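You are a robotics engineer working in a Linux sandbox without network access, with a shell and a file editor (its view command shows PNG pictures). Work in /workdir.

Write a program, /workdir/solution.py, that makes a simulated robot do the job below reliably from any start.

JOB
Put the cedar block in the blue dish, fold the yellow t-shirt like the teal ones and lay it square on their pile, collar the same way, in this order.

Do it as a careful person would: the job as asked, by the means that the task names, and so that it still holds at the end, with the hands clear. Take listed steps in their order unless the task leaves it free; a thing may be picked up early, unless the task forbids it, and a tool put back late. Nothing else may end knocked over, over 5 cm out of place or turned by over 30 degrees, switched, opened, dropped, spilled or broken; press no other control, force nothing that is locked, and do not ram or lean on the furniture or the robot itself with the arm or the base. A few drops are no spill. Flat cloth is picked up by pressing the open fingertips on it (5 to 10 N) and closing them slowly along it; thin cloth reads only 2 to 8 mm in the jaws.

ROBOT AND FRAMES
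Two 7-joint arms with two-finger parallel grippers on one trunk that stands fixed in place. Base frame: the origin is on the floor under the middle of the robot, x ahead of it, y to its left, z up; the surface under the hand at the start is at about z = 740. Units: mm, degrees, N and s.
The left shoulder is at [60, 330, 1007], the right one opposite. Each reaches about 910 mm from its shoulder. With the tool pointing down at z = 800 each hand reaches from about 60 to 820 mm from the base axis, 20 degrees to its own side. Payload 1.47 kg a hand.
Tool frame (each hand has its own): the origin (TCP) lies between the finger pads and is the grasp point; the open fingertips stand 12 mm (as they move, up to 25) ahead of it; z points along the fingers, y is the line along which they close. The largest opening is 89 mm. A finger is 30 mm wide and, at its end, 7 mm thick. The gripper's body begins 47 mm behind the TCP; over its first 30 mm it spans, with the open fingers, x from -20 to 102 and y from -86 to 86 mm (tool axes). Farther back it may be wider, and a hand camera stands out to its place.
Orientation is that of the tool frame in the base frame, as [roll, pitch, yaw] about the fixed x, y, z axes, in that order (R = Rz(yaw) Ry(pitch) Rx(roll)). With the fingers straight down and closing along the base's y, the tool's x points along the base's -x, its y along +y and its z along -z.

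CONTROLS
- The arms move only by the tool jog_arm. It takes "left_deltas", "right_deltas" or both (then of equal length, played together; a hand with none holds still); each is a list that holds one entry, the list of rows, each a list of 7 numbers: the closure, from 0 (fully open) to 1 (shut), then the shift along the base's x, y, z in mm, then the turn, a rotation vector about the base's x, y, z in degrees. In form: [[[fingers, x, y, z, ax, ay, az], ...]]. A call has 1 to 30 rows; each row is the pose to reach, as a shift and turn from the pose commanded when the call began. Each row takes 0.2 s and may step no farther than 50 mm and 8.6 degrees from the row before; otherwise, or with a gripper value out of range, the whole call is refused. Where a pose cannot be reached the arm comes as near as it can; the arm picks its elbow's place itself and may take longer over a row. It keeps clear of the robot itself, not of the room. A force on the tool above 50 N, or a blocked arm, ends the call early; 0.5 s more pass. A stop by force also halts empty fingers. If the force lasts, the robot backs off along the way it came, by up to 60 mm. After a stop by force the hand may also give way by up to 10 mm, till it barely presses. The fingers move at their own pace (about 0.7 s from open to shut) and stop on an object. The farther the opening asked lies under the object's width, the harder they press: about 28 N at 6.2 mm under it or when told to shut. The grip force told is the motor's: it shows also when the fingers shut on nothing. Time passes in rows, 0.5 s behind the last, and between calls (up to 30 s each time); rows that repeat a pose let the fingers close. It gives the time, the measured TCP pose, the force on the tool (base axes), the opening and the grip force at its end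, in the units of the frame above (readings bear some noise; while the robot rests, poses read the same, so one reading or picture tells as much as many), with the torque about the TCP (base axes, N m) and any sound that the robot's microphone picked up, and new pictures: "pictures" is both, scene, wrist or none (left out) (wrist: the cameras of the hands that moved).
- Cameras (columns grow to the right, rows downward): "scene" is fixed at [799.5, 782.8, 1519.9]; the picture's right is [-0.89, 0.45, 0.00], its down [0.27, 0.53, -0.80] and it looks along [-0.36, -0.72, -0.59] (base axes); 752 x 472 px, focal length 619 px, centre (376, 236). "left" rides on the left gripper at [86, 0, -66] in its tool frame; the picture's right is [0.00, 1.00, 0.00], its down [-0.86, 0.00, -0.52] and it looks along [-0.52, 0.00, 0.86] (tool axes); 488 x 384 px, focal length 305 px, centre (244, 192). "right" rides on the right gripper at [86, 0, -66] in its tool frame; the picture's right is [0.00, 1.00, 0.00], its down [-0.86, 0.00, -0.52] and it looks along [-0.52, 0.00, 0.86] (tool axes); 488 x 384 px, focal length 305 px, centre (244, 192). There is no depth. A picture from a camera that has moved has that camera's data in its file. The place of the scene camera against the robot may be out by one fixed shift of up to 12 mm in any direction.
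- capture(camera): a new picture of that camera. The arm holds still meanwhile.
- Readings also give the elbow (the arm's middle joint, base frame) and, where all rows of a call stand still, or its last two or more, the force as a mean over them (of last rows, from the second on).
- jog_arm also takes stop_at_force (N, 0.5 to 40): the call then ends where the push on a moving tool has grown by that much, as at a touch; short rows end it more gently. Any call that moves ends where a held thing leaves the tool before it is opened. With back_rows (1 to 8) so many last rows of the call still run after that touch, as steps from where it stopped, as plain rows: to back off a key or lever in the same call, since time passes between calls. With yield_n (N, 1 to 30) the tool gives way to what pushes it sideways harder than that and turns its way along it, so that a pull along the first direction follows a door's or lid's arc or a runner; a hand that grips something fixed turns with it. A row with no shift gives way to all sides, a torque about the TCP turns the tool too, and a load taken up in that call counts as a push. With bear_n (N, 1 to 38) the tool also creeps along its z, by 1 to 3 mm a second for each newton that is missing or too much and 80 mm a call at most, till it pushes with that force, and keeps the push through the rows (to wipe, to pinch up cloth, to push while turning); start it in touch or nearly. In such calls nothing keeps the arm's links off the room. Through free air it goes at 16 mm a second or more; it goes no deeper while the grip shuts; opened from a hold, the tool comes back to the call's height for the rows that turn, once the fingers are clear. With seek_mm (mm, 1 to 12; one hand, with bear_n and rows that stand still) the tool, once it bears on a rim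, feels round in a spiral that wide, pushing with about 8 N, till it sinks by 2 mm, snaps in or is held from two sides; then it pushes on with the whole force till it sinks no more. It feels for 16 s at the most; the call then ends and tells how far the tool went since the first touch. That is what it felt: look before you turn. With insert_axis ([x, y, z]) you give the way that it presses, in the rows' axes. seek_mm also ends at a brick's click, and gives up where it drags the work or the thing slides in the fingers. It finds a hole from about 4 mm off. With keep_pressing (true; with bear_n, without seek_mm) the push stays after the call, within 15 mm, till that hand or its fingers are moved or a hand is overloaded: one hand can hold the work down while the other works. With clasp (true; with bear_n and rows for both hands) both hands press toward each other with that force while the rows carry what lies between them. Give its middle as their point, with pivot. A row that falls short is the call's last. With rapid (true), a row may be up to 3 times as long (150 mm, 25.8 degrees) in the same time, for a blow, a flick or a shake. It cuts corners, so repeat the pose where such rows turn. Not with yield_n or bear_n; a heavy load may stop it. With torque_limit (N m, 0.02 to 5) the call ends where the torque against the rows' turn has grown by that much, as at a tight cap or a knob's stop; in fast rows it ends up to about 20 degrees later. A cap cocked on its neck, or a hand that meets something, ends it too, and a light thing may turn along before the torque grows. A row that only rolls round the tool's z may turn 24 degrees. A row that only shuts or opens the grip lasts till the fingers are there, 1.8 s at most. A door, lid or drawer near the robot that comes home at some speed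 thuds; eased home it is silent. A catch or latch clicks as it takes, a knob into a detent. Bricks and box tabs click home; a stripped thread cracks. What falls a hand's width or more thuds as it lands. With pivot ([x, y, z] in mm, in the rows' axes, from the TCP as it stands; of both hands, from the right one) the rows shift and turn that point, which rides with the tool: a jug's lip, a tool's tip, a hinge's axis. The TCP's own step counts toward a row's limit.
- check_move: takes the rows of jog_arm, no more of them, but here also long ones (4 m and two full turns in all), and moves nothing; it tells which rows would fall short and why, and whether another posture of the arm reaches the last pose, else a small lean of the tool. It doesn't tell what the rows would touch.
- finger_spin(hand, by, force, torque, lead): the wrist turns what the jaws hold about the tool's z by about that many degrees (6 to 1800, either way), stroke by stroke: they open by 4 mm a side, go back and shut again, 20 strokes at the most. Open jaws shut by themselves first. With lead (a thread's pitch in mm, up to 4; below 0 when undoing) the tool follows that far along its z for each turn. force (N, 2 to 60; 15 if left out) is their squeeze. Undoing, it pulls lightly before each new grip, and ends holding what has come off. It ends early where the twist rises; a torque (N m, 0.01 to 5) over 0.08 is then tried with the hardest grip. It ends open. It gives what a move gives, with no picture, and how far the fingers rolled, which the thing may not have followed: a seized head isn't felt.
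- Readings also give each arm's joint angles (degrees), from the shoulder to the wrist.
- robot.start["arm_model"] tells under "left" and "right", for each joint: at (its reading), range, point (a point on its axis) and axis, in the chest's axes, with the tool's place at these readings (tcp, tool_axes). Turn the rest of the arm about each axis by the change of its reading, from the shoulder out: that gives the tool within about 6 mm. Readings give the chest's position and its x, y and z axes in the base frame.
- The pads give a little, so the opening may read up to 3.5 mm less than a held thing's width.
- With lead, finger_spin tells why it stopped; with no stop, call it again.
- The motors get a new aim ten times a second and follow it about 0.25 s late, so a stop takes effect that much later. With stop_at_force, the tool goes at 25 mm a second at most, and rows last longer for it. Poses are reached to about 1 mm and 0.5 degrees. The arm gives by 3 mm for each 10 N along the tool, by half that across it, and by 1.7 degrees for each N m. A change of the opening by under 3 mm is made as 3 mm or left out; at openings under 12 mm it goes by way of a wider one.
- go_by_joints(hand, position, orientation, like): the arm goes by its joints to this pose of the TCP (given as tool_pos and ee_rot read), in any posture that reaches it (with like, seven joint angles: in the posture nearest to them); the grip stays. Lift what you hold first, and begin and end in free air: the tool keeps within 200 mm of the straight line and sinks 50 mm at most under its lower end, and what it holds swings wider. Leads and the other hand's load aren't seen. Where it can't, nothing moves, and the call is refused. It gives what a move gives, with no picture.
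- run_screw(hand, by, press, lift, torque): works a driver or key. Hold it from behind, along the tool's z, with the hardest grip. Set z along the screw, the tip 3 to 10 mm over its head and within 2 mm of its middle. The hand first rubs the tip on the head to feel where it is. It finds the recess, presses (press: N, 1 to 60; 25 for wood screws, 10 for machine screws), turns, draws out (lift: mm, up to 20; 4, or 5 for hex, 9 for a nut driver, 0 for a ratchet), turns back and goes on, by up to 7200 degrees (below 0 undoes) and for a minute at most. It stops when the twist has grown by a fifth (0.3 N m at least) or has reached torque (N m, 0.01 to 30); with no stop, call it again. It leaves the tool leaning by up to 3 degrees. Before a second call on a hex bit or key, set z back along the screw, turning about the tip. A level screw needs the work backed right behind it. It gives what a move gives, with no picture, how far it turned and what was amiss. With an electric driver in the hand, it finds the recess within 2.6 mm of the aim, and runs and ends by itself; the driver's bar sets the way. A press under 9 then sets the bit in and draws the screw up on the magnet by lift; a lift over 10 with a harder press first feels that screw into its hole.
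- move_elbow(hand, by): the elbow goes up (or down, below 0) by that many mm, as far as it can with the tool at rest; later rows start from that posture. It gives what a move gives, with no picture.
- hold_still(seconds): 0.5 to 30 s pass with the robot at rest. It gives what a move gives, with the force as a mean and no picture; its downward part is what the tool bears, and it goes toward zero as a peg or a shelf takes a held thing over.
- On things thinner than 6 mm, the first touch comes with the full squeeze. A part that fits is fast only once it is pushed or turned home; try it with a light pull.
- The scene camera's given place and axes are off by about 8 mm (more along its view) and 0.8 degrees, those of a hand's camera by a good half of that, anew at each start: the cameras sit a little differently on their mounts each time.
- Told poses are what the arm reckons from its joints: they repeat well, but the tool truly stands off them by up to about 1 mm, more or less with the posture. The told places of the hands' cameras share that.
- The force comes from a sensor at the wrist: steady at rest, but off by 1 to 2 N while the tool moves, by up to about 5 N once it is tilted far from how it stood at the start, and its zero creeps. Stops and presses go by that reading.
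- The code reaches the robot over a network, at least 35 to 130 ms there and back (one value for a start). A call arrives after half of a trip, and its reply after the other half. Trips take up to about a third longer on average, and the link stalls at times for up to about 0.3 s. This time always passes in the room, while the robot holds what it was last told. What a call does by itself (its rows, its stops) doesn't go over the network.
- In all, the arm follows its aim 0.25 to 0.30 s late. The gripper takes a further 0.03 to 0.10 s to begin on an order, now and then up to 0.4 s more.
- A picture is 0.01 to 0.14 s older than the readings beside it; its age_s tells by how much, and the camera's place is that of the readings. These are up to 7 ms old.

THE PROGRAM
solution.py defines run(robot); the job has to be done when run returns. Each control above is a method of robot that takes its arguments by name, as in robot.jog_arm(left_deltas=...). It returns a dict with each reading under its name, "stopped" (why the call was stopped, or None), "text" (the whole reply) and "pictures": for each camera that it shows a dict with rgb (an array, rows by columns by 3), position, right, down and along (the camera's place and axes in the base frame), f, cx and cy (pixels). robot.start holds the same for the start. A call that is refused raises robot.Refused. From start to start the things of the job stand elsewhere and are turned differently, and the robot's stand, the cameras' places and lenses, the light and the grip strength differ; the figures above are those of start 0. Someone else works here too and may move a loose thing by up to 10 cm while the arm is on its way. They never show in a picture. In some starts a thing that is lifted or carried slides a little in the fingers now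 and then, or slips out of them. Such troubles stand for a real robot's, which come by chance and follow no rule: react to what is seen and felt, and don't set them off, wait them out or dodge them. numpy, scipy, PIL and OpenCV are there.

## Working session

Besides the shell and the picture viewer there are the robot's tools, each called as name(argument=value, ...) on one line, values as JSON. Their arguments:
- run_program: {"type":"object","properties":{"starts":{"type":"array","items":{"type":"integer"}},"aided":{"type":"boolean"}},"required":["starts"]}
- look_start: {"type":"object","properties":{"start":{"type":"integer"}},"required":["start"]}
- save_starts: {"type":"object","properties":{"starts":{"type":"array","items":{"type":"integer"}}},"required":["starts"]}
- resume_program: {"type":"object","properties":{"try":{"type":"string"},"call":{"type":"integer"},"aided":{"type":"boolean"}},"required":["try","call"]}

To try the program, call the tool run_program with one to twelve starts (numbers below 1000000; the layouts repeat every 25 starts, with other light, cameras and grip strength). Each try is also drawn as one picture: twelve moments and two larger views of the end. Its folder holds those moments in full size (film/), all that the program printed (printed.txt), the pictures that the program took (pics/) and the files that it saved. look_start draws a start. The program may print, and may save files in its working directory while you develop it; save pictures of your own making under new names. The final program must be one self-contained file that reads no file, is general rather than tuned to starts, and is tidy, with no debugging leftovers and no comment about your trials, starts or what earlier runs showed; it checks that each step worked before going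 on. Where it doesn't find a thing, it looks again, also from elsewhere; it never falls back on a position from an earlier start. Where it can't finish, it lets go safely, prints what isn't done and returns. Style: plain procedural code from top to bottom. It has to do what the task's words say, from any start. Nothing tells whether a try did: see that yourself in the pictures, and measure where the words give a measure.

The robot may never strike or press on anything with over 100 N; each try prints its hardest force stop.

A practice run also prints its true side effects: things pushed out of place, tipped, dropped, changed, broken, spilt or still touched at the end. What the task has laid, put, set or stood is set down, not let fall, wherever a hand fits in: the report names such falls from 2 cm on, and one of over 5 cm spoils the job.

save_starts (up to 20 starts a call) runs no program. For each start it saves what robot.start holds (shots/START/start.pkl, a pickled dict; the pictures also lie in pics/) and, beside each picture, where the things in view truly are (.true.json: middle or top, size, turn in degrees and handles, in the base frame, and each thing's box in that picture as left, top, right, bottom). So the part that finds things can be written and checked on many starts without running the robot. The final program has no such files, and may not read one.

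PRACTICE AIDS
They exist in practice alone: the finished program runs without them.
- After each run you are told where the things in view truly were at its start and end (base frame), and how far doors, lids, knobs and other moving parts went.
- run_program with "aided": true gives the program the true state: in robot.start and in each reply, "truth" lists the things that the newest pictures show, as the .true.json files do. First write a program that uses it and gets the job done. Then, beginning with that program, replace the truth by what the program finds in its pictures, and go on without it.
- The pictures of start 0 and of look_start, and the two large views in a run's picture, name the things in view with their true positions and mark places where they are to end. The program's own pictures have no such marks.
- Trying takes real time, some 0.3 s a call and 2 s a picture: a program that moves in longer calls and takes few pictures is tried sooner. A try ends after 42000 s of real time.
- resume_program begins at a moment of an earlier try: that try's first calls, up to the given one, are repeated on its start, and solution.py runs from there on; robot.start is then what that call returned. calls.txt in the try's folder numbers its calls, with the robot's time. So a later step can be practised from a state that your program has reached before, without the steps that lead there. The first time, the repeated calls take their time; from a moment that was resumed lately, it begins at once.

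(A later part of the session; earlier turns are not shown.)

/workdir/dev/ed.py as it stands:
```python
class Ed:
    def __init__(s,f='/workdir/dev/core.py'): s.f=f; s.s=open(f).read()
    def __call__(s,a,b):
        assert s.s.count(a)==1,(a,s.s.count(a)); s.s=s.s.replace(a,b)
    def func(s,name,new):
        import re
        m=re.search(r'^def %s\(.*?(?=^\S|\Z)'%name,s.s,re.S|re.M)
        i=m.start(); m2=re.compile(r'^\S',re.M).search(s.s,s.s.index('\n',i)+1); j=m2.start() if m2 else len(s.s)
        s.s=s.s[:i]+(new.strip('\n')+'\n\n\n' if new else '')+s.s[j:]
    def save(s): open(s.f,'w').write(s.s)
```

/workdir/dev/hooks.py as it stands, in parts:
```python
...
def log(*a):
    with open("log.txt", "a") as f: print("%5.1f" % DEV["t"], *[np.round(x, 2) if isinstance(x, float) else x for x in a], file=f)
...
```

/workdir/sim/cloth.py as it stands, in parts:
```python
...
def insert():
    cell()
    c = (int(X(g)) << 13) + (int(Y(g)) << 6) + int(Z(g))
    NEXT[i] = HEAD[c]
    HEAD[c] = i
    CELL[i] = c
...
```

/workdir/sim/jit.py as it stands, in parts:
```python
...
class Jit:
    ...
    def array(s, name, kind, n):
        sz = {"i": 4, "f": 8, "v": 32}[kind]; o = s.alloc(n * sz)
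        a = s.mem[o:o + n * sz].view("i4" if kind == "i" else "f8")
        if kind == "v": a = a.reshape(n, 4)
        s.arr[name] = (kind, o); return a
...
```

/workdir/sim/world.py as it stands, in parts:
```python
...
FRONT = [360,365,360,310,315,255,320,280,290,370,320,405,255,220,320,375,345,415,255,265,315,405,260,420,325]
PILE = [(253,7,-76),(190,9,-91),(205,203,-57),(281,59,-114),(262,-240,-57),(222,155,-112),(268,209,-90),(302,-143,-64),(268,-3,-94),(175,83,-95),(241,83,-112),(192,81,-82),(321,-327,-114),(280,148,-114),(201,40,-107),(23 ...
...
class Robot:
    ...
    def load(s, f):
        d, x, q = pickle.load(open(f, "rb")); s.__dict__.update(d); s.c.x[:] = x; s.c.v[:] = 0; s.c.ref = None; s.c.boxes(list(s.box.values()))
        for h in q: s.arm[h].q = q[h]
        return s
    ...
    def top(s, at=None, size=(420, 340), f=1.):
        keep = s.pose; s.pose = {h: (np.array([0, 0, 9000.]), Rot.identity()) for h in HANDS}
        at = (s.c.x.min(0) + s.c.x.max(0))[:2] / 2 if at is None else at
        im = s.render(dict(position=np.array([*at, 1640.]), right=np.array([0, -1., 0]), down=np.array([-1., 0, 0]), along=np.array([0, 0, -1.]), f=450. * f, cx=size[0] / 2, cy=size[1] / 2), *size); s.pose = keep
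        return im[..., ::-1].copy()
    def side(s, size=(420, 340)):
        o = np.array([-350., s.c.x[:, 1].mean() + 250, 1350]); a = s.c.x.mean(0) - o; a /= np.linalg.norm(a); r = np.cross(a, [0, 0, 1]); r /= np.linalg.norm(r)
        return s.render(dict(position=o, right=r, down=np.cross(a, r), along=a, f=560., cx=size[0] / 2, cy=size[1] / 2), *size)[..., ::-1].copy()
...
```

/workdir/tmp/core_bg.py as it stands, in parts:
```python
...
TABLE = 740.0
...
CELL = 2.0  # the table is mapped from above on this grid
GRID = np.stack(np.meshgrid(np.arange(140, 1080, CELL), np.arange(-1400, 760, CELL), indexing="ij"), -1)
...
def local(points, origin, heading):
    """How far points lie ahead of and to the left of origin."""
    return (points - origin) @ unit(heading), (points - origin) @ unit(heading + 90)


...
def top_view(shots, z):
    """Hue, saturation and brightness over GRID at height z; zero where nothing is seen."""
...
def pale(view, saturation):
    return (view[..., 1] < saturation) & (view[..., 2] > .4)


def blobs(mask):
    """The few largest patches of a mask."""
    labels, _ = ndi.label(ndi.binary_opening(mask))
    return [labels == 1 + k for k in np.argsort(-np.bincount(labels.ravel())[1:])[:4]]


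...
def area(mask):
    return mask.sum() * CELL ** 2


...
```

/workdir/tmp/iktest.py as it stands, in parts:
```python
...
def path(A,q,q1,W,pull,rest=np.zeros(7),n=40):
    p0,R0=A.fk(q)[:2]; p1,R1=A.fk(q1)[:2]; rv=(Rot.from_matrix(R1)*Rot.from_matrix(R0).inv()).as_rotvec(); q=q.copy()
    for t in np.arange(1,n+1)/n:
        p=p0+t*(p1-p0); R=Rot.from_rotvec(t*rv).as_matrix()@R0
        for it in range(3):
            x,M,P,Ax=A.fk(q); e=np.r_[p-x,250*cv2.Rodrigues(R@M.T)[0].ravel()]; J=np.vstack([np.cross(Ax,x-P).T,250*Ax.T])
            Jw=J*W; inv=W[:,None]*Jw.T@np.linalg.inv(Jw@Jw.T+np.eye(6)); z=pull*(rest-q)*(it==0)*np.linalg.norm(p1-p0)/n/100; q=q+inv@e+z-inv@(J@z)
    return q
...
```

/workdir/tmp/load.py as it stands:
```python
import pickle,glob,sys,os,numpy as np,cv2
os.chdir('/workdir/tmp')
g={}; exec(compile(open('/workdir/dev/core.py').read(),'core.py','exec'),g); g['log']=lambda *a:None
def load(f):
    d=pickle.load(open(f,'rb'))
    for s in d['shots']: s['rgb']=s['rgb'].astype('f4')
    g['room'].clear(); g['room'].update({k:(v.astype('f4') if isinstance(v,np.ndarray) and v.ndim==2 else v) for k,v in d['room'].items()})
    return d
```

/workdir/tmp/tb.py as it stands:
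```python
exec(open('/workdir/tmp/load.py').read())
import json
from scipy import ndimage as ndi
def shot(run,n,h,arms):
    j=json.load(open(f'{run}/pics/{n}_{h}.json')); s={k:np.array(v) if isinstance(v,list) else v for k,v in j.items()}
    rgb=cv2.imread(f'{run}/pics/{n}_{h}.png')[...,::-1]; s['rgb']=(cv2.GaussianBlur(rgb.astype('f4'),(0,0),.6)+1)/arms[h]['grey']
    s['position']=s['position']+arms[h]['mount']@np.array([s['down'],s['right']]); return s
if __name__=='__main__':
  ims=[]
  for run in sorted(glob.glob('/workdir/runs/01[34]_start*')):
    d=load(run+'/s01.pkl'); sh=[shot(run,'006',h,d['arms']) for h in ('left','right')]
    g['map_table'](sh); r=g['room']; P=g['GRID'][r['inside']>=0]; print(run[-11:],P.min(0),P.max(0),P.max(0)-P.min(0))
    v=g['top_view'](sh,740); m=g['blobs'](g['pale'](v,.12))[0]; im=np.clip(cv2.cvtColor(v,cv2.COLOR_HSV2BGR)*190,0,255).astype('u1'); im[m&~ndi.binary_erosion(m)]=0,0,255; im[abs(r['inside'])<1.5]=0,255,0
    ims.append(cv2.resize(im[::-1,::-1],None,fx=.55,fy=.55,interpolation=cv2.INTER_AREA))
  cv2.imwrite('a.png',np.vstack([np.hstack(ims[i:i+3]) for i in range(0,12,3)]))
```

View /workdir/tmp/a.png

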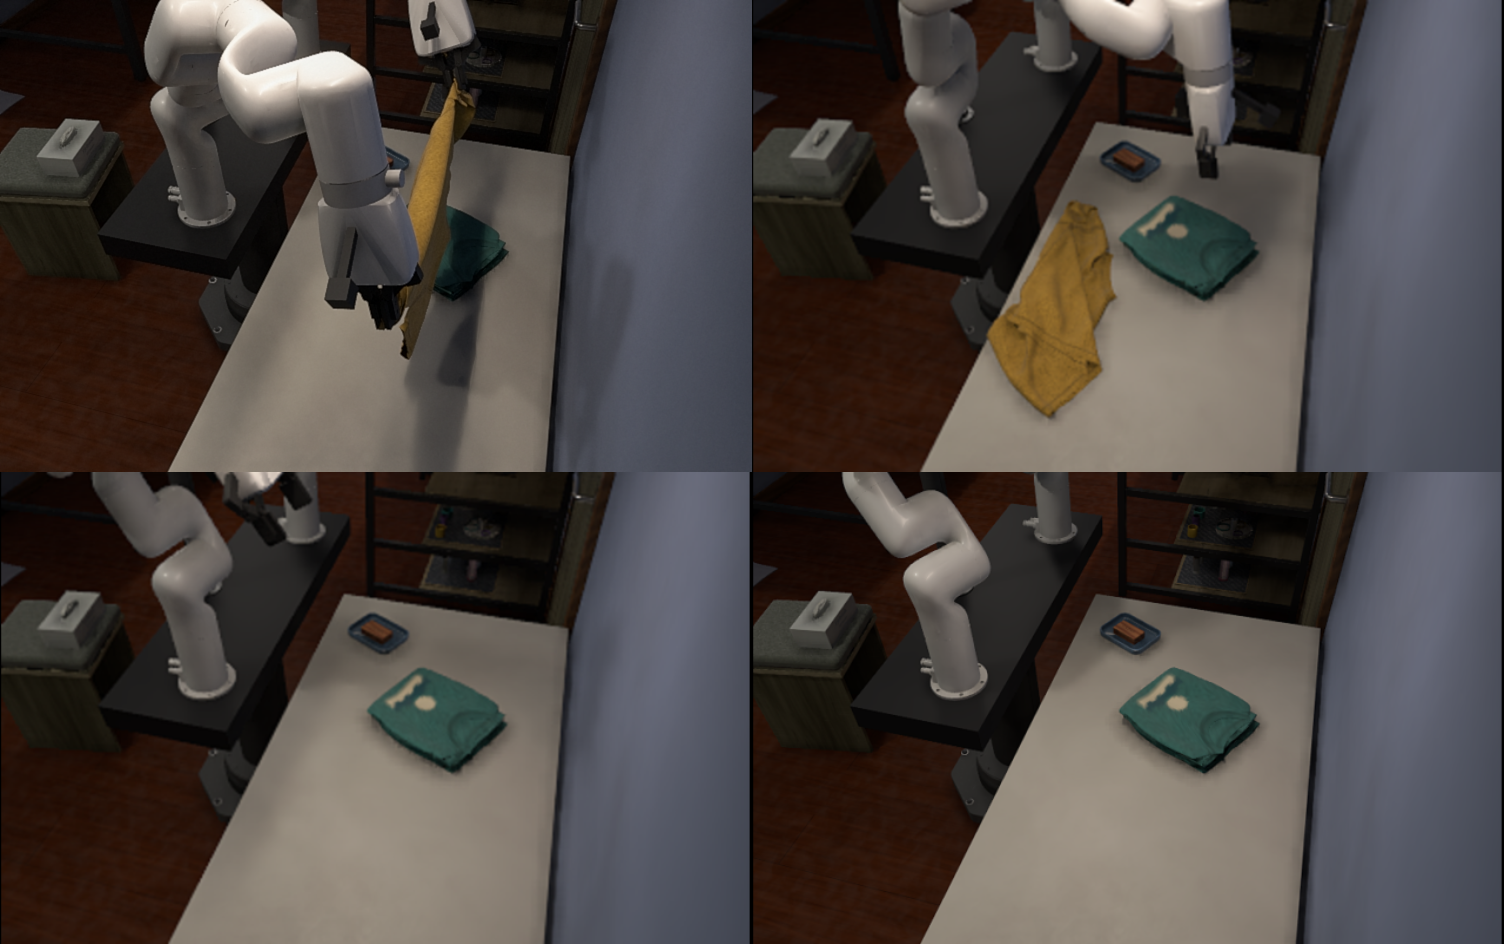

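```bash
cd /workdir; ls runs/013_start0/pics | head -24 | tr '\n' ' '; ls runs/013_start11/pics | head -24 | tr '\n' ' '; sed -i "s/sh=\[shot(run,'006',h/n=sorted({f.split('\/')[-1][:3] for f in glob.glob(run+'\/pics\/*_left.json')})[3]; sh=[shot(run,n,h/" tmp/tb.py; python3 tmp/tb.py
```

```text
000_left.json 000_left.png 000_right.json 000_right.png 000_scene.json 000_scene.png 004_left.json 004_left.png 004_right.json 004_right.png 005_left.json 005_left.png 005_right.json 005_right.png 007_left.json 007_left.png 007_right.json 007_right.png 008_left.json 008_left.png 008_right.json 008_right.png 012_left.json 012_left.png 000_left.json 000_left.png 000_right.json 000_right.png 000_scene.json 000_scene.png 004_left.json 004_left.png 004_right.json 004_right.png 005_left.json 005_left.png 005_right.json 005_right.png 006_left.json 006_left.png 006_right.json 006_right.png 008_left.json 008_left.png 008_right.json 008_right.png 012_left.json 012_left.png /013_start0 [ 360. -944.] [938. 372.] [ 578. 1316.]
013_start11 [ 408. -852.] [988. 472.] [ 580. 1324.]
013_start16 [  358. -1148.] [932. 170.] [ 574. 1318.]
013_start23 [  412. -1000.] [992. 318.] [ 580. 1318.]
/013_start4 [  310. -1198.] [886. 120.] [ 576. 1318.]
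/013_start5 [ 260. -846.] [838. 470.] [ 578. 1316.]
/014_start1 [ 360. -946.] [938. 368.] [ 578. 1314.]
014_start12 [  202. -1218.] [832. 136.] [ 630. 1354.]
014_start17 [ 410. -994.] [986. 320.] [ 576. 1314.]
014_start20 [ 308. -894.] [882. 418.] [ 574. 1312.]
014_start24 [ 310. -948.] [890. 370.] [ 580. 1318.]
/014_start7 [  254. -1048.] [832. 270.] [ 578. 1318.]
```

View /workdir/tmp/a.png

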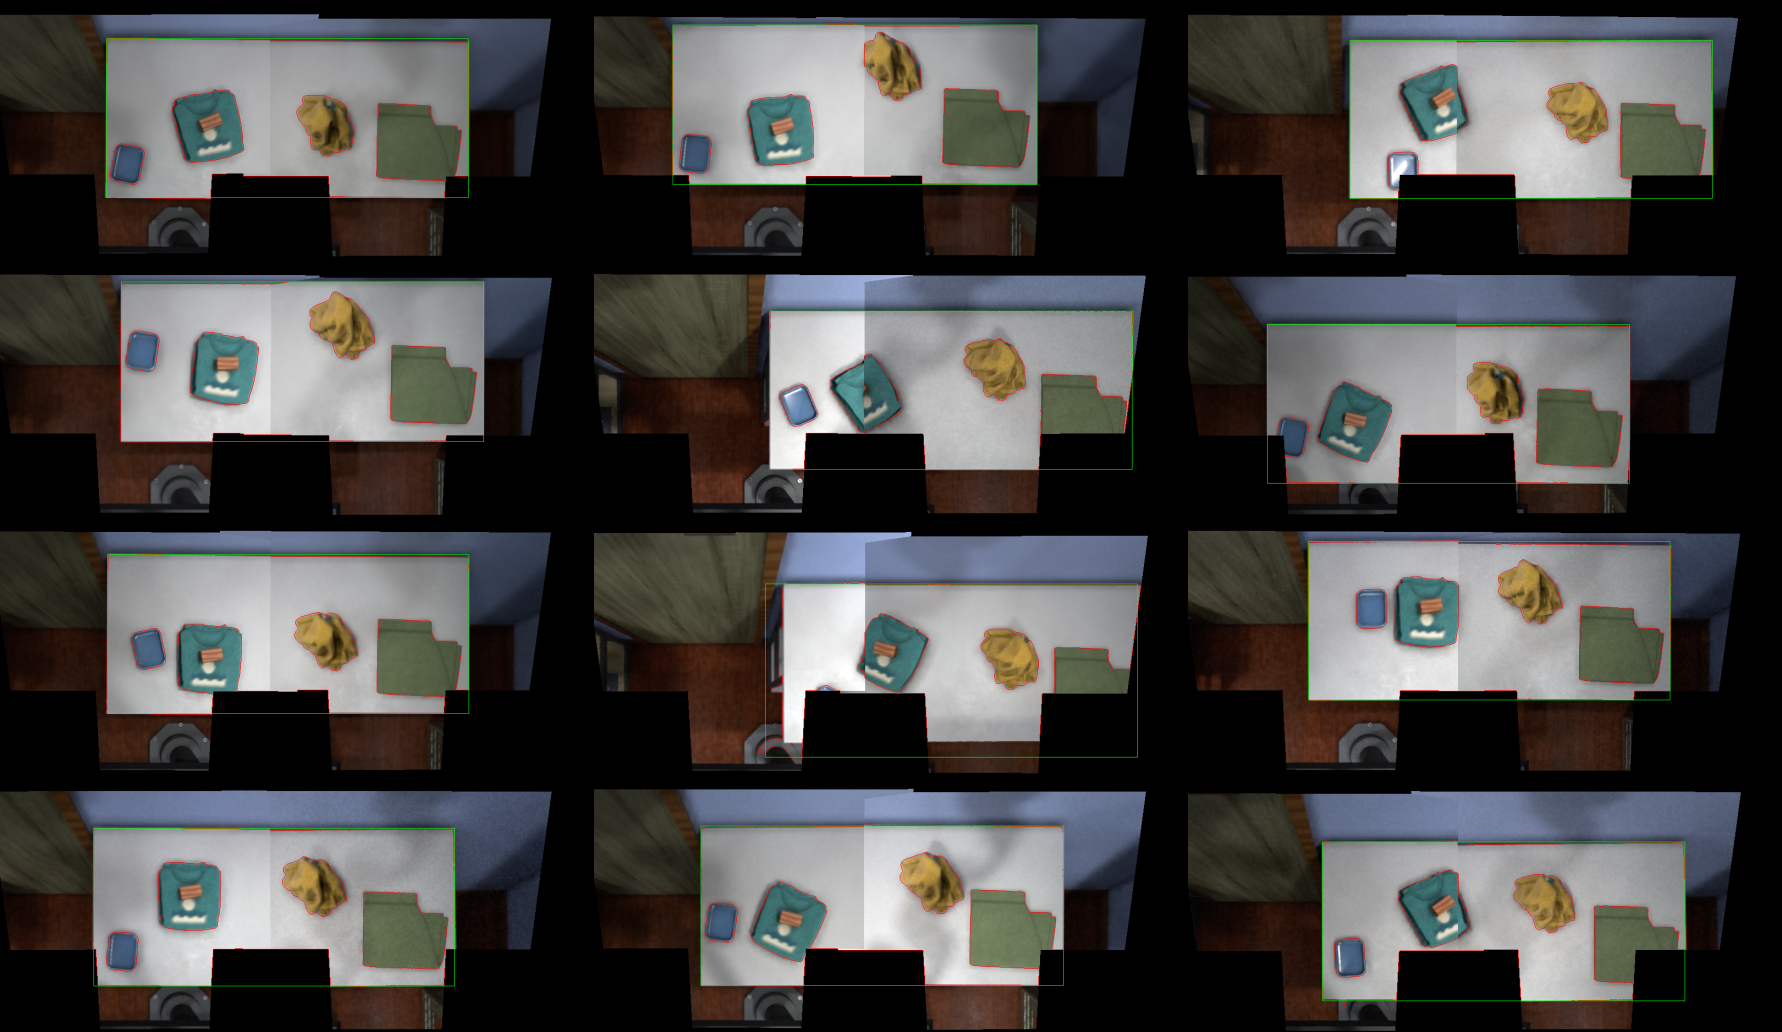

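```bash
cd /workdir; cat > tmp/e1.py <<'EOF'
import sys; sys.path.insert(0,'dev')
from ed import Ed
e=Ed()
e('''    found = blobs(pale(top_view(shots, TABLE), .12))
    if not found or area(found[0]) < 2e5:
        return False
    points = GRID[found[0]]
    low, high = np.percentile(points, .15, axis=0), np.percentile(points, 99.85, axis=0)
''','''    top = ndi.binary_opening(pale(top_view(shots, TABLE), .12), np.ones((15, 15)))
    points = GRID[top & (top.sum(1) * CELL > 260)[:, None] & (top.sum(0) * CELL > 160)]
    if len(points) * CELL ** 2 < 2e5:
        return False
    low, high = np.percentile(points, .15, axis=0), np.percentile(points, 99.85, axis=0)
''')
e.save()
EOF
python3 tmp/e1.py; python3 tmp/tb.py; cat tmp/t3.py; python3 - <<'EOF'
import cv2,glob,numpy as np,json
ims=[]
for r in ['013_start11','013_start5','014_start7','014_start17','014_start20','014_start24']:
    f=sorted(glob.glob(f'/workdir/runs/{r}/film/*'))[-1]; im=cv2.imread(f); h=cv2.cvtColor(im,cv2.COLOR_BGR2HSV); m=((h[...,0]>17)&(h[...,0]<30)&(h[...,1]>130)&(h[...,2]>70)).astype('u1')
    n,l,s,c=cv2.connectedComponentsWithStats(m); k=1+s[1:,4].argmax(); 
    ims.append(cv2.resize(cv2.getRectSubPix(im,(200,150),tuple(c[k])),None,fx=3,fy=3,interpolation=cv2.INTER_CUBIC))
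cv2.imwrite('/workdir/tmp/b.png',np.clip(np.vstack([np.hstack(ims[:3]),np.hstack(ims[3:])])*1.4,0,255).astype('u1'))
EOF
```

```text
/013_start0 [ 360. -944.] [936. 372.] [ 576. 1316.]
013_start11 [ 408. -852.] [986. 472.] [ 578. 1324.]
013_start16 [  358. -1146.] [932. 170.] [ 574. 1316.]
013_start23 [  412. -1000.] [992. 318.] [ 580. 1318.]
/013_start4 [  310. -1198.] [886. 120.] [ 576. 1318.]
/013_start5 [ 260. -846.] [838. 470.] [ 578. 1316.]
/014_start1 [ 362. -946.] [936. 368.] [ 574. 1314.]
014_start12 [  260. -1206.] [832.  80.] [ 572. 1286.]
014_start17 [ 410. -994.] [984. 320.] [ 574. 1314.]
014_start20 [ 308. -894.] [880. 418.] [ 572. 1312.]
014_start24 [ 310. -948.] [890. 368.] [ 580. 1316.]
/014_start7 [  258. -1048.] [830. 270.] [ 572. 1318.]
exec(open('/workdir/tmp/load.py').read())
globals().update({k:v for k,v in g.items() if not k.startswith('__')})
import re
T={0:(609,2,9),11:(597,81,8),5:(477,155,-22),23:(665,-45,-8),16:(697,-143,23),4:(577,-240,33)}
def rect(s,c,h,z):
    P = shifted(c, h, *np.meshgrid(np.arange(165, -165, -.7), np.arange(160, -160, -.7), indexing="ij"))
    ray = np.dstack([P, np.full(P.shape[:2], z)]) - s["position"]; u, v = ((s[k] - .5 + s["f"] * (ray @ s[a]) / (ray @ s["along"])).astype("f4") for k, a in (("cx", "right"), ("cy", "down")))
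    im = np.clip(cv2.remap(s["rgb"].astype("f4"), u, v, cv2.INTER_CUBIC)[..., ::-1] * 190, 0, 255).astype("u1").copy()
    cv2.rectangle(im,(int((160-107.5)/.7),int((165-122)/.7)),(int((160+107.5)/.7),int((165+122)/.7)),(0,0,255),1); return im
ims=[]
for k,(x,y,h) in T.items():
    c=np.array([x,y],float); out=[]
    for l in open(f'/workdir/runs/013_start{k}/log.txt'):
        m=re.search(r' pile \(array\(\[\s*(\S+?)\s*,\s*(\S+?)\s*\]\), np.float64\((\S+)\)\)',l)
        if m: p=np.array([float(m[1]),float(m[2])]); out.append([*local(p,c,h),float(m[3])-h])
    print(k,np.round(out).astype(int).tolist())
    d=load(f'/workdir/runs/013_start{k}/s01.pkl'); s=min(d['shots'],key=lambda s:abs(s['position'][1]-y)); ims.append(rect(s,c,h,775))
for k,n in ((0,9),(11,8),(5,12)):
    x,y,h=T[k]; d=load(f'/workdir/runs/013_start{k}/s{n:02d}.pkl'); im=rect(d['shots'][0],np.array([x,y],float),h,797)
    for p in d['truth'][0]['corners']+[d['truth'][0]['neck']]+[d['truth'][0]['centre']]: a,l=local(np.array(p[:2]),np.array([x,y]),h); cv2.circle(im,(int((160-l)/.7),int((165-a)/.7)),4,(255,0,0),2); print(k,round(a),round(l),p[2])
    ims.append(im)
ims+=[ims[0]*0]*3
cv2.imwrite('/workdir/tmp/a.png',np.vstack([np.hstack(ims[i:i+4]) for i in (0,4,8)]))
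```

View /workdir/tmp/b.png

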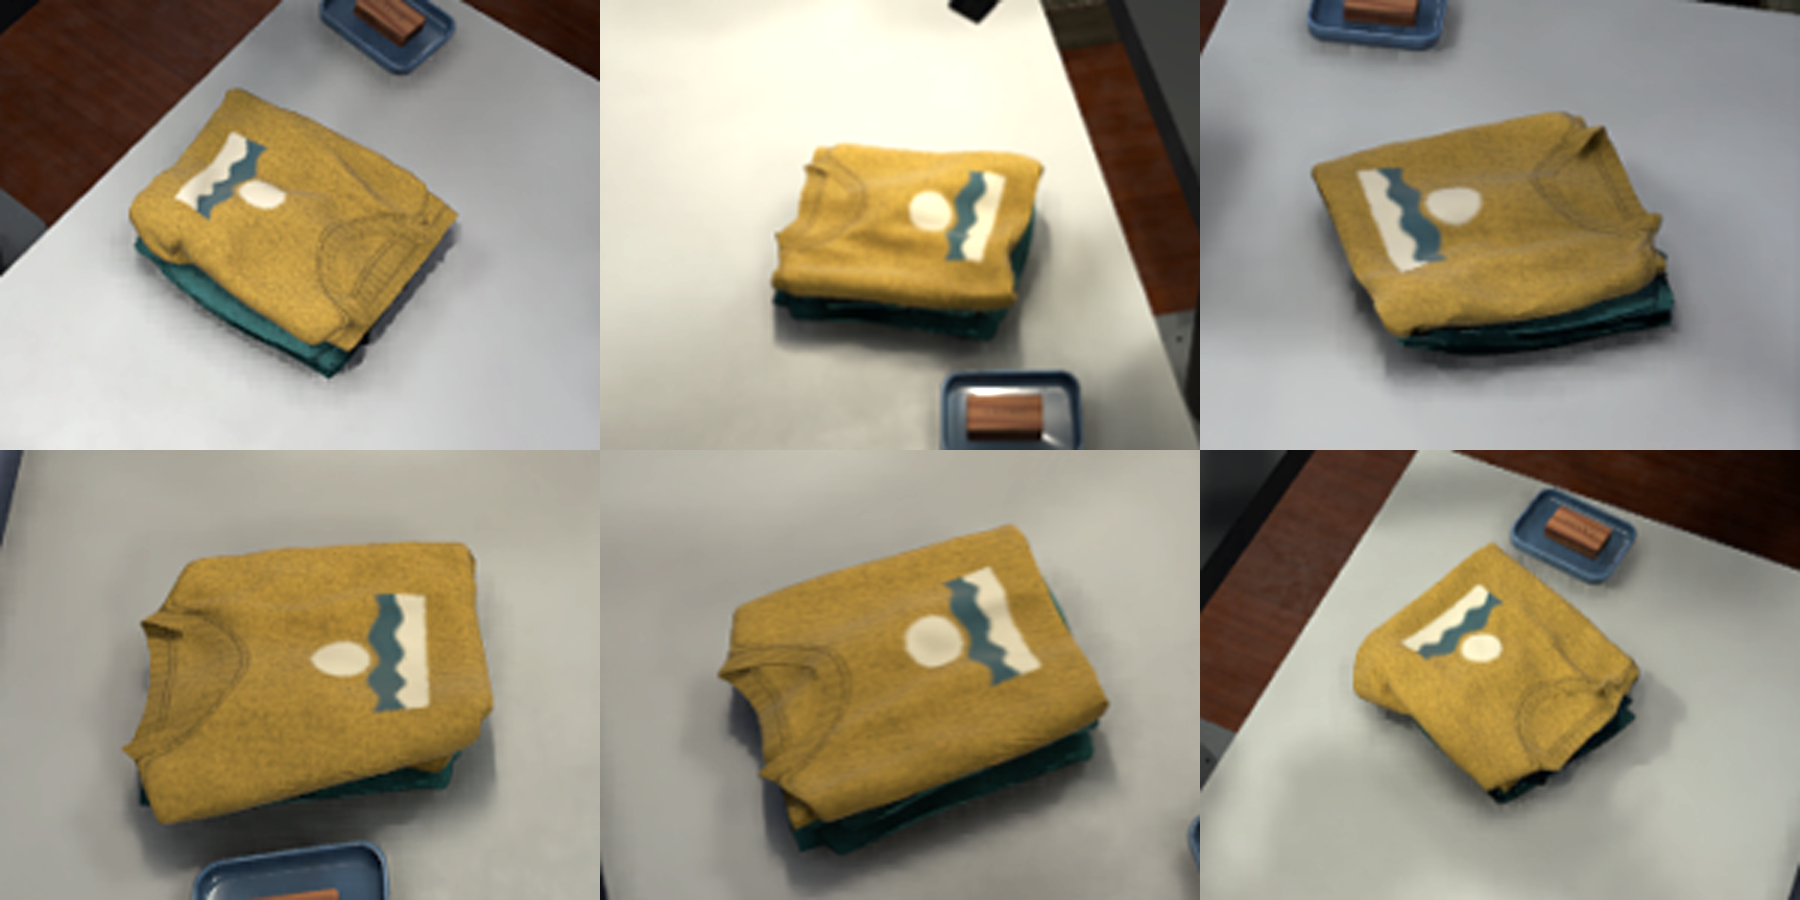

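```bash
cd /workdir; cat > tmp/t4.py <<'EOF'
exec(open('/workdir/tmp/load.py').read())
globals().update({k:v for k,v in g.items() if not k.startswith('__')})
import re
src=open('/workdir/sim/world.py').read(); exec('\n'.join(l for l in src.splitlines() if l.startswith(('FRONT','PILE'))))
for run in sorted(sum((glob.glob(f'/workdir/runs/{r}_start*') for r in sys.argv[1:]),[])):
    k=int(run.split('start')[1])%25; c=np.array([FRONT[k]+PILE[k][0],PILE[k][1]],float); h=PILE[k][2]+90; L=open(run+'/log.txt').read().splitlines(); side=None; pat=False
    for i,l in enumerate(L):
        if 'drape way' in l: side=l.split('drape way')[1]; pat=False
        if l[5:].strip().startswith('pinch'): pin=re.findall(r'\), (-?\d+), np.float64\((\S+?)\)|\), (-?\d+), (\d+)\)',l); pin=[tuple(x for x in p if x) for p in pin]
        if 'patted' in l: pat=True
        if 'packet area' in l and not pat:
            n=int(l.split('=====')[1].split()[0]); d=load(f'{run}/s{n:02d}.pkl'); pc,ph=d['room']['pile']; s=''
            if d['truth']:
                T=d['truth'][0]; a,b=local(np.array(T['corners'])[:,:2],c,h); a=np.sort(a); b=np.sort(b)
                s=f"fold {np.round(a[:2]+122)} collar {np.round(a[2:]-122)} right {np.round(b[:2]+107.5)} left {np.round(b[2:]-107.5)} mid {np.round([a.mean(),b.mean()])} neck {np.round(local(np.array(T['neck'][:2]),c,h))} top {T['top_z']}"
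            print(run[-11:],side[:22],pin,'est',np.round([*local(pc,c,h),ph-h]),s,'\n      ',L[i-1][6:])
EOF
python3 tmp/t4.py 013 014
```

```text
/013_start0  15 1 ['right', 'left' [] est [-4.  4. -1.] fold [ 6. 17.] collar [2. 5.] right [34. 46.] left [-15.   1.] mid [ 7. 16.] neck [106.   7.] top 838.0 
       on pile off [  8.  13.  -0. -18.] out [10.  4.  2.  2.] 1.0 [-70.  -4.   1.]
013_start11  11 1 ['left', 'right' [('-1', '30.0')] est [-2.  5. -1.] fold [-1.  9.] collar [-10.  10.] right [28. 31.] left [-7.  1.] mid [ 2. 13.] neck [106.   4.] top 832.0 
       on pile off [ 6.  7.  2. -9.] out [12.  1.  8.  3.] 1.0 [-79.  -4.  -3.]
/013_start5  5 1 ['right', 'left'] [('-101', '24')] est [-1. -2. -1.] fold [1. 4.] collar [-6. -6.] right [27. 30.] left [-19.  -6.] mid [-2.  8.] neck [113.   7.] top 823.0 
       on pile off [  4.   1.   3. -15.] out [7. 7. 6. 3.] 1.0 [-74.   5.  -2.]
/014_start1  24 -1 ['right', 'left [('-85', '24')] est [-3.  2. -1.] fold [-17.   1.] collar [-32. -30.] right [16. 19.] left [8. 8.] mid [-20.  13.] neck [113.  13.] top 838.0 
       on pile off [2. 6. 6. 3.] out [ 8.  6. 19.  2.] 1.0 [-70.  -3.   3.]
014_start17  70 -1 ['right', 'left [('-110', '24')] est [-1.  7. -1.] fold [-3.  4.] collar [-29. -25.] right [19. 24.] left [-12.  16.] mid [-13.  12.] neck [118.  14.] top 823.0 
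       on pile off [-1.  2.  8. -6.] out [8. 3. 7. 1.] 1.0 [-76.  12.   2.]
014_start20  8 1 ['right', 'left'] [('-10', '24')] est [-4.  2. -1.] fold [-2. 11.] collar [-12. -12.] right [-16.  -8.] left [-12. -11.] mid [ -4. -12.] neck [120.   0.] top 815.0 
       on pile off [ 7. -4.  8. 21.] out [10.  1.  3.  5.] 1.0 [-60. -13.   1.]
014_start20  9 1 ['right', 'left'] [('-9', '24')] est [-4.  2. -1.] fold [ 8. 16.] collar [-6.  0.] right [-4.  6.] left [-16.  -8.] mid [ 4. -6.] neck [125.   0.] top 814.0 
       on pile off [ 18.  -7. -11.   7.] out [10.  3.  6.  1.] 1.0 [-59. -15.   2.]
014_start24  11 1 ['right', 'left' [('-1', '24')] est [-3.  5. -1.] fold [ 7. 28.] collar [-19. -13.] right [-14.  -9.] left [-13.  -4.] mid [  0. -10.] neck [124.   3.] top 815.0 
       on pile off [13. -2. -2. 14.] out [12.  1.  4. 13.] 1.0 [-71. -10.   2.]
/014_start7  41 -1 ['right', 'left [('-125', '32.0')] est [-9. -1.  0.] fold [-15.  -5.] collar [-26. -21.] right [15. 29.] left [-22.  -1.] mid [-17.   6.] neck [110.  13.] top 818.0 
       on pile off [-4.  2. 13. -7.] out [7. 4. 9. 6.] 1.0 [-89.   4.   6.]
```

```bash
cd /workdir; grep -n "^DRAPE\|SIDE_FOLD" dev/core_r13.py runs/013_start0/solution.py dev/core.py | cut -c1-200; diff <(sed -n '/^def lay_on_pile/,/^def set_down/p' runs/013_start0/solution.py) <(sed -n '/^def lay_on_pile/,/^def set_down/p' dev/core.py); python3 - <<'EOF'
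import cv2,glob,numpy as np
rows=[]
for r,n in [('013_start0',8),('013_start11',7),('013_start5',11),('014_start1',10),('014_start7',6),('014_start17',12),('014_start20',6),('014_start20',13),('014_start24',6)]:
    a=cv2.imread(f'/workdir/runs/{r}/v{n:02d}.png'); b=cv2.imread(f'/workdir/runs/{r}/v{n+1:02d}.png'); ims=[cv2.resize(a,(300,260))]
    for nm in ('over_pile','draped'):
        im=cv2.imread(f'/workdir/runs/{r}/g{n:02d}_{nm}.png'); h=cv2.cvtColor(im,cv2.COLOR_BGR2HSV); m=((h[...,0]>17)&(h[...,0]<30)&(h[...,1]>130)&(h[...,2]>50)).astype('u1')
        k,l,s,c=cv2.connectedComponentsWithStats(m); k=1+s[1:,4].argmax(); ims.append(np.clip(cv2.getRectSubPix(im,(260,260),tuple(c[k]))*1.4,0,255).astype('u1'))
    ims=[ims[0],ims[1],ims[2]]; rows.append(np.hstack(ims))
rows.append(rows[0]*0)
cv2.imwrite('/workdir/tmp/b.png',np.hstack([np.vstack(rows[:5]),np.vstack(rows[5:])]))
EOF
```

```text
dev/core_r13.py:29:HALF_WIDTH, PRINT_DEPTH, FOLD_DEPTH, SIDE_FOLD, DIAGONAL = 167, 196, 233, 105, 530
dev/core_r13.py:41:DRAPE = [(30, 370), (30, 350), (-135, 192), (-135, 182), (-20, 95), (55, 40), (92, 14)]
dev/core_r13.py:1010:            spots = {h: spots_of(depth, side * SIDE_FOLD) for h, depth in zip(order, depths)}
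runs/013_start0/solution.py:29:HALF_WIDTH, PRINT_DEPTH, FOLD_DEPTH, SIDE_FOLD, DIAGONAL = 167, 196, 233, 105, 530
runs/013_start0/solution.py:41:DRAPE = [(30, 370), (30, 350), (-135, 192), (-135, 182), (-20, 95), (55, 40), (92, 14)]
runs/013_start0/solution.py:1048:            spots = {h: spots_of(depth, side * SIDE_FOLD) for h, depth in zip(order, depths)}
dev/core.py:29:HALF_WIDTH, PRINT_DEPTH, FOLD_DEPTH, SIDE_FOLD, DIAGONAL = 167, 196, 233, 105, 530
dev/core.py:42:DRAPE = [(20, 370), (20, 350), (-146, 193), (-146, 184), (-30, 95), (46, 40), (84, 14)]
dev/core.py:1046:            spots = {h: spots_of(depth, side * SIDE_FOLD) for h, depth in zip(order, depths)}
```

View /workdir/tmp/b.png

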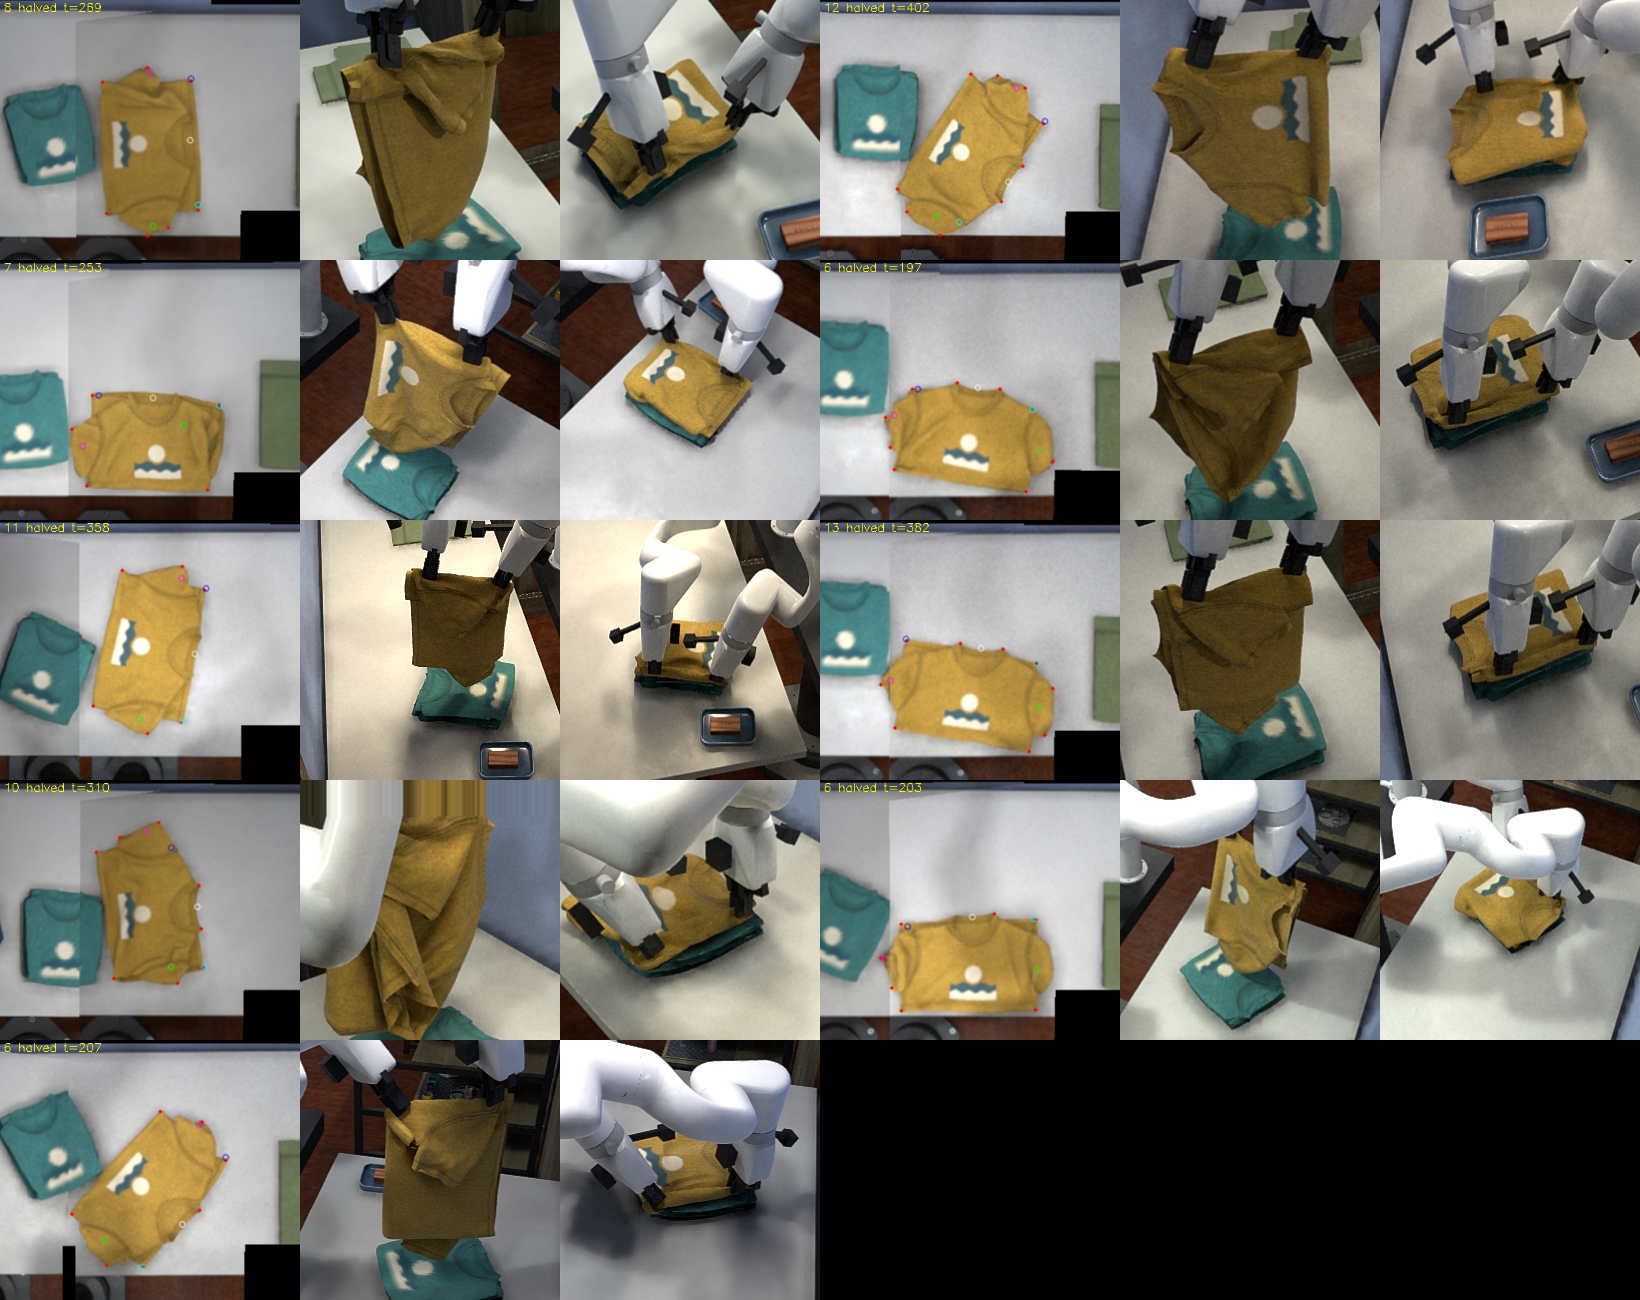

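```bash
cd /workdir; for d in runs/01[34]_start*; do echo "${d#runs/}: $(grep -E ' box 5 | box 200|felt|block in dish' $d/log.txt | awk '$1<70' | sed 's/box 5/B/;s/box 200/D/;s/  */ /g' | grep -vE '(1[4-9][0-9]|2[0-9][0-9]) [0-9]+$' | cut -d' ' -f3- | tr '\n' '|' | cut -c1-300)"; done; grep -c "'lost'" runs/01[34]_start*/log.txt; grep -h "SHORT\|ready refused" runs/014_start*/log.txt | cut -c1-260
```

```text
013_start0: B [618. 10.] 114 74 41|D [481. 294.] 169 132 102|B [450. 286.] 0 136 128|B [619. 11.] 114 75 42|felt 782.75|D [480. 289.] 169 135 104|B [482. 290.] 169 65 39|D [480. 293.] 169 131 100|B [482. 296.] 169 69 42|block in dish? -1 -3|
013_start11: B [603. 85.] 108 70 40|D [519. 386.] 174 127 101|block in dish? -116 291|B [605. 84.] 108 73 40|felt 783.15|D [519. 385.] 174 129 104|D [520. 387.] 174 133 103|B [606. 86.] 108 73 39|D [518. 386.] 174 131 101|block in dish? -120 290|B [608. 86.] 108 73 40|felt 782.95|D [520. 387.] 174 133 103|
013_start16: B [ 699. -139.] 124 69 44|D [456. -20.] 2 128 102|block in dish? 238 -128|B [427. 116.] 52 106 67|B [ 702. -138.] 124 72 40|B [524. 128.] 0 72 40|felt 782.55|D [459. -19.] 2 130 100|B [459. -25.] 180 62 38|D [458. -21.] 180 128 98|B [457. -20.] 180 66 40|block in dish? 1 -1|
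013_start23: B [673. -43.] 96 65 42|D [734. 239.] 172 132 102|block in dish? 20 288|B [673. -45.] 92 71 40|felt 783.51|D [741. 239.] 171 117 101|B [730. 233.] 171 67 39|D [734. 239.] 171 131 101|B [745. 239.] 172 72 42|block in dish? -10 -1|
013_start4: B [ 583. -237.] 135 69 42|D [539. 17.] 23 129 101|block in dish? -58 -251|B [ 581. -238.] 133 73 40|B [ 349. -313.] 90 58 34|felt 802.25|B [ 604. -189.] 135 71 41|D [540. 17.] 23 131 101|block in dish? -20 -214|B [ 600. -187.] 132 73 41|felt 782.35|D [541. 17.] 23 134 103|B [535. 10.] 23 67 38|D [53
013_start5: B [485. 156.] 79 71 41|D [426. 378.] 169 131 103|block in dish? -101 206|B [483. 153.] 79 72 41|felt 783.05|D [428. 376.] 169 124 104|B [432. 371.] 169 64 39|D [427. 379.] 169 131 102|B [433. 378.] 169 69 42|block in dish? -7 0|
014_start1: B [561. 6.] 99 72 41|D [592. 218.] 12 132 101|block in dish? -75 -200|B [565. 12.] 99 74 42|felt 783.25|D [593. 215.] 12 134 104|B [590. 208.] 12 67 37|D [593. 218.] 12 131 101|B [597. 214.] 11 71 40|block in dish? 4 -5|
014_start12: B [ 578. -328.] 76 70 42|D [387. -81.] 152 129 101|B [ 579. -325.] 77 72 40|felt 783.05|D [387. -81.] 153 129 99|B [387. -90.] 153 64 38|D [387. -81.] 153 129 99|B [384. -84.] 153 68 40|block in dish? 2 4|
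014_start17: B [ 719. -100.] 99 69 44|D [735. 94.] 180 130 104|block in dish? 16 194|B [725. -98.] 99 73 41|felt 783.04|D [741. 97.] 180 122 102|B [724. 93.] 180 68 38|D [733. 96.] 180 130 100|B [738. 100.] 180 72 40|block in dish? -5 -4|
014_start20: B [633. 76.] 101 71 43|D [434. 311.] 175 131 101|B [467. 371.] 180 78 50|B [629. 76.] 100 72 40|felt 782.75|D [434. 307.] 175 131 101|B [432. 302.] 176 64 38|D [434. 312.] 175 130 100|B [432. 308.] 177 68 41|block in dish? 1 4|
014_start24: B [542. 58.] 77 71 42|D [537. 294.] 172 131 101|block in dish? -39 233|B [537. 59.] 77 72 41|B [ 341. -259.] 90 90 18|B [341. 13.] 90 66 18|felt 782.75|D [540. 297.] 172 127 102|B [535. 293.] 172 66 39|D [537. 295.] 172 131 100|B [542. 299.] 172 71 42|block in dish? -4 -5|
014_start7: B [ 581. -144.] 128 69 43|D [410. 171.] 4 130 101|block in dish? 151 -324|B [ 587. -136.] 127 72 41|B [316. 62.] 90 108 12|B [443. 195.] 39 52 36|felt 782.35|D [412. 173.] 4 127 101|B [413. 168.] 5 65 38|D [410. 170.] 5 130 100|B [412. 174.] 3 69 41|block in dish? 2 4|
runs/013_start0/log.txt:0
runs/013_start11/log.txt:0
runs/013_start16/log.txt:0
runs/013_start23/log.txt:3
runs/013_start4/log.txt:0
runs/013_start5/log.txt:0
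runs/014_start1/log.txt:0
runs/014_start12/log.txt:0
runs/014_start17/log.txt:0
runs/014_start20/log.txt:0
runs/014_start24/log.txt:0
runs/014_start7/log.txt:0
231.9 SHORT 1 of 7 17 time_s: 231.9
```

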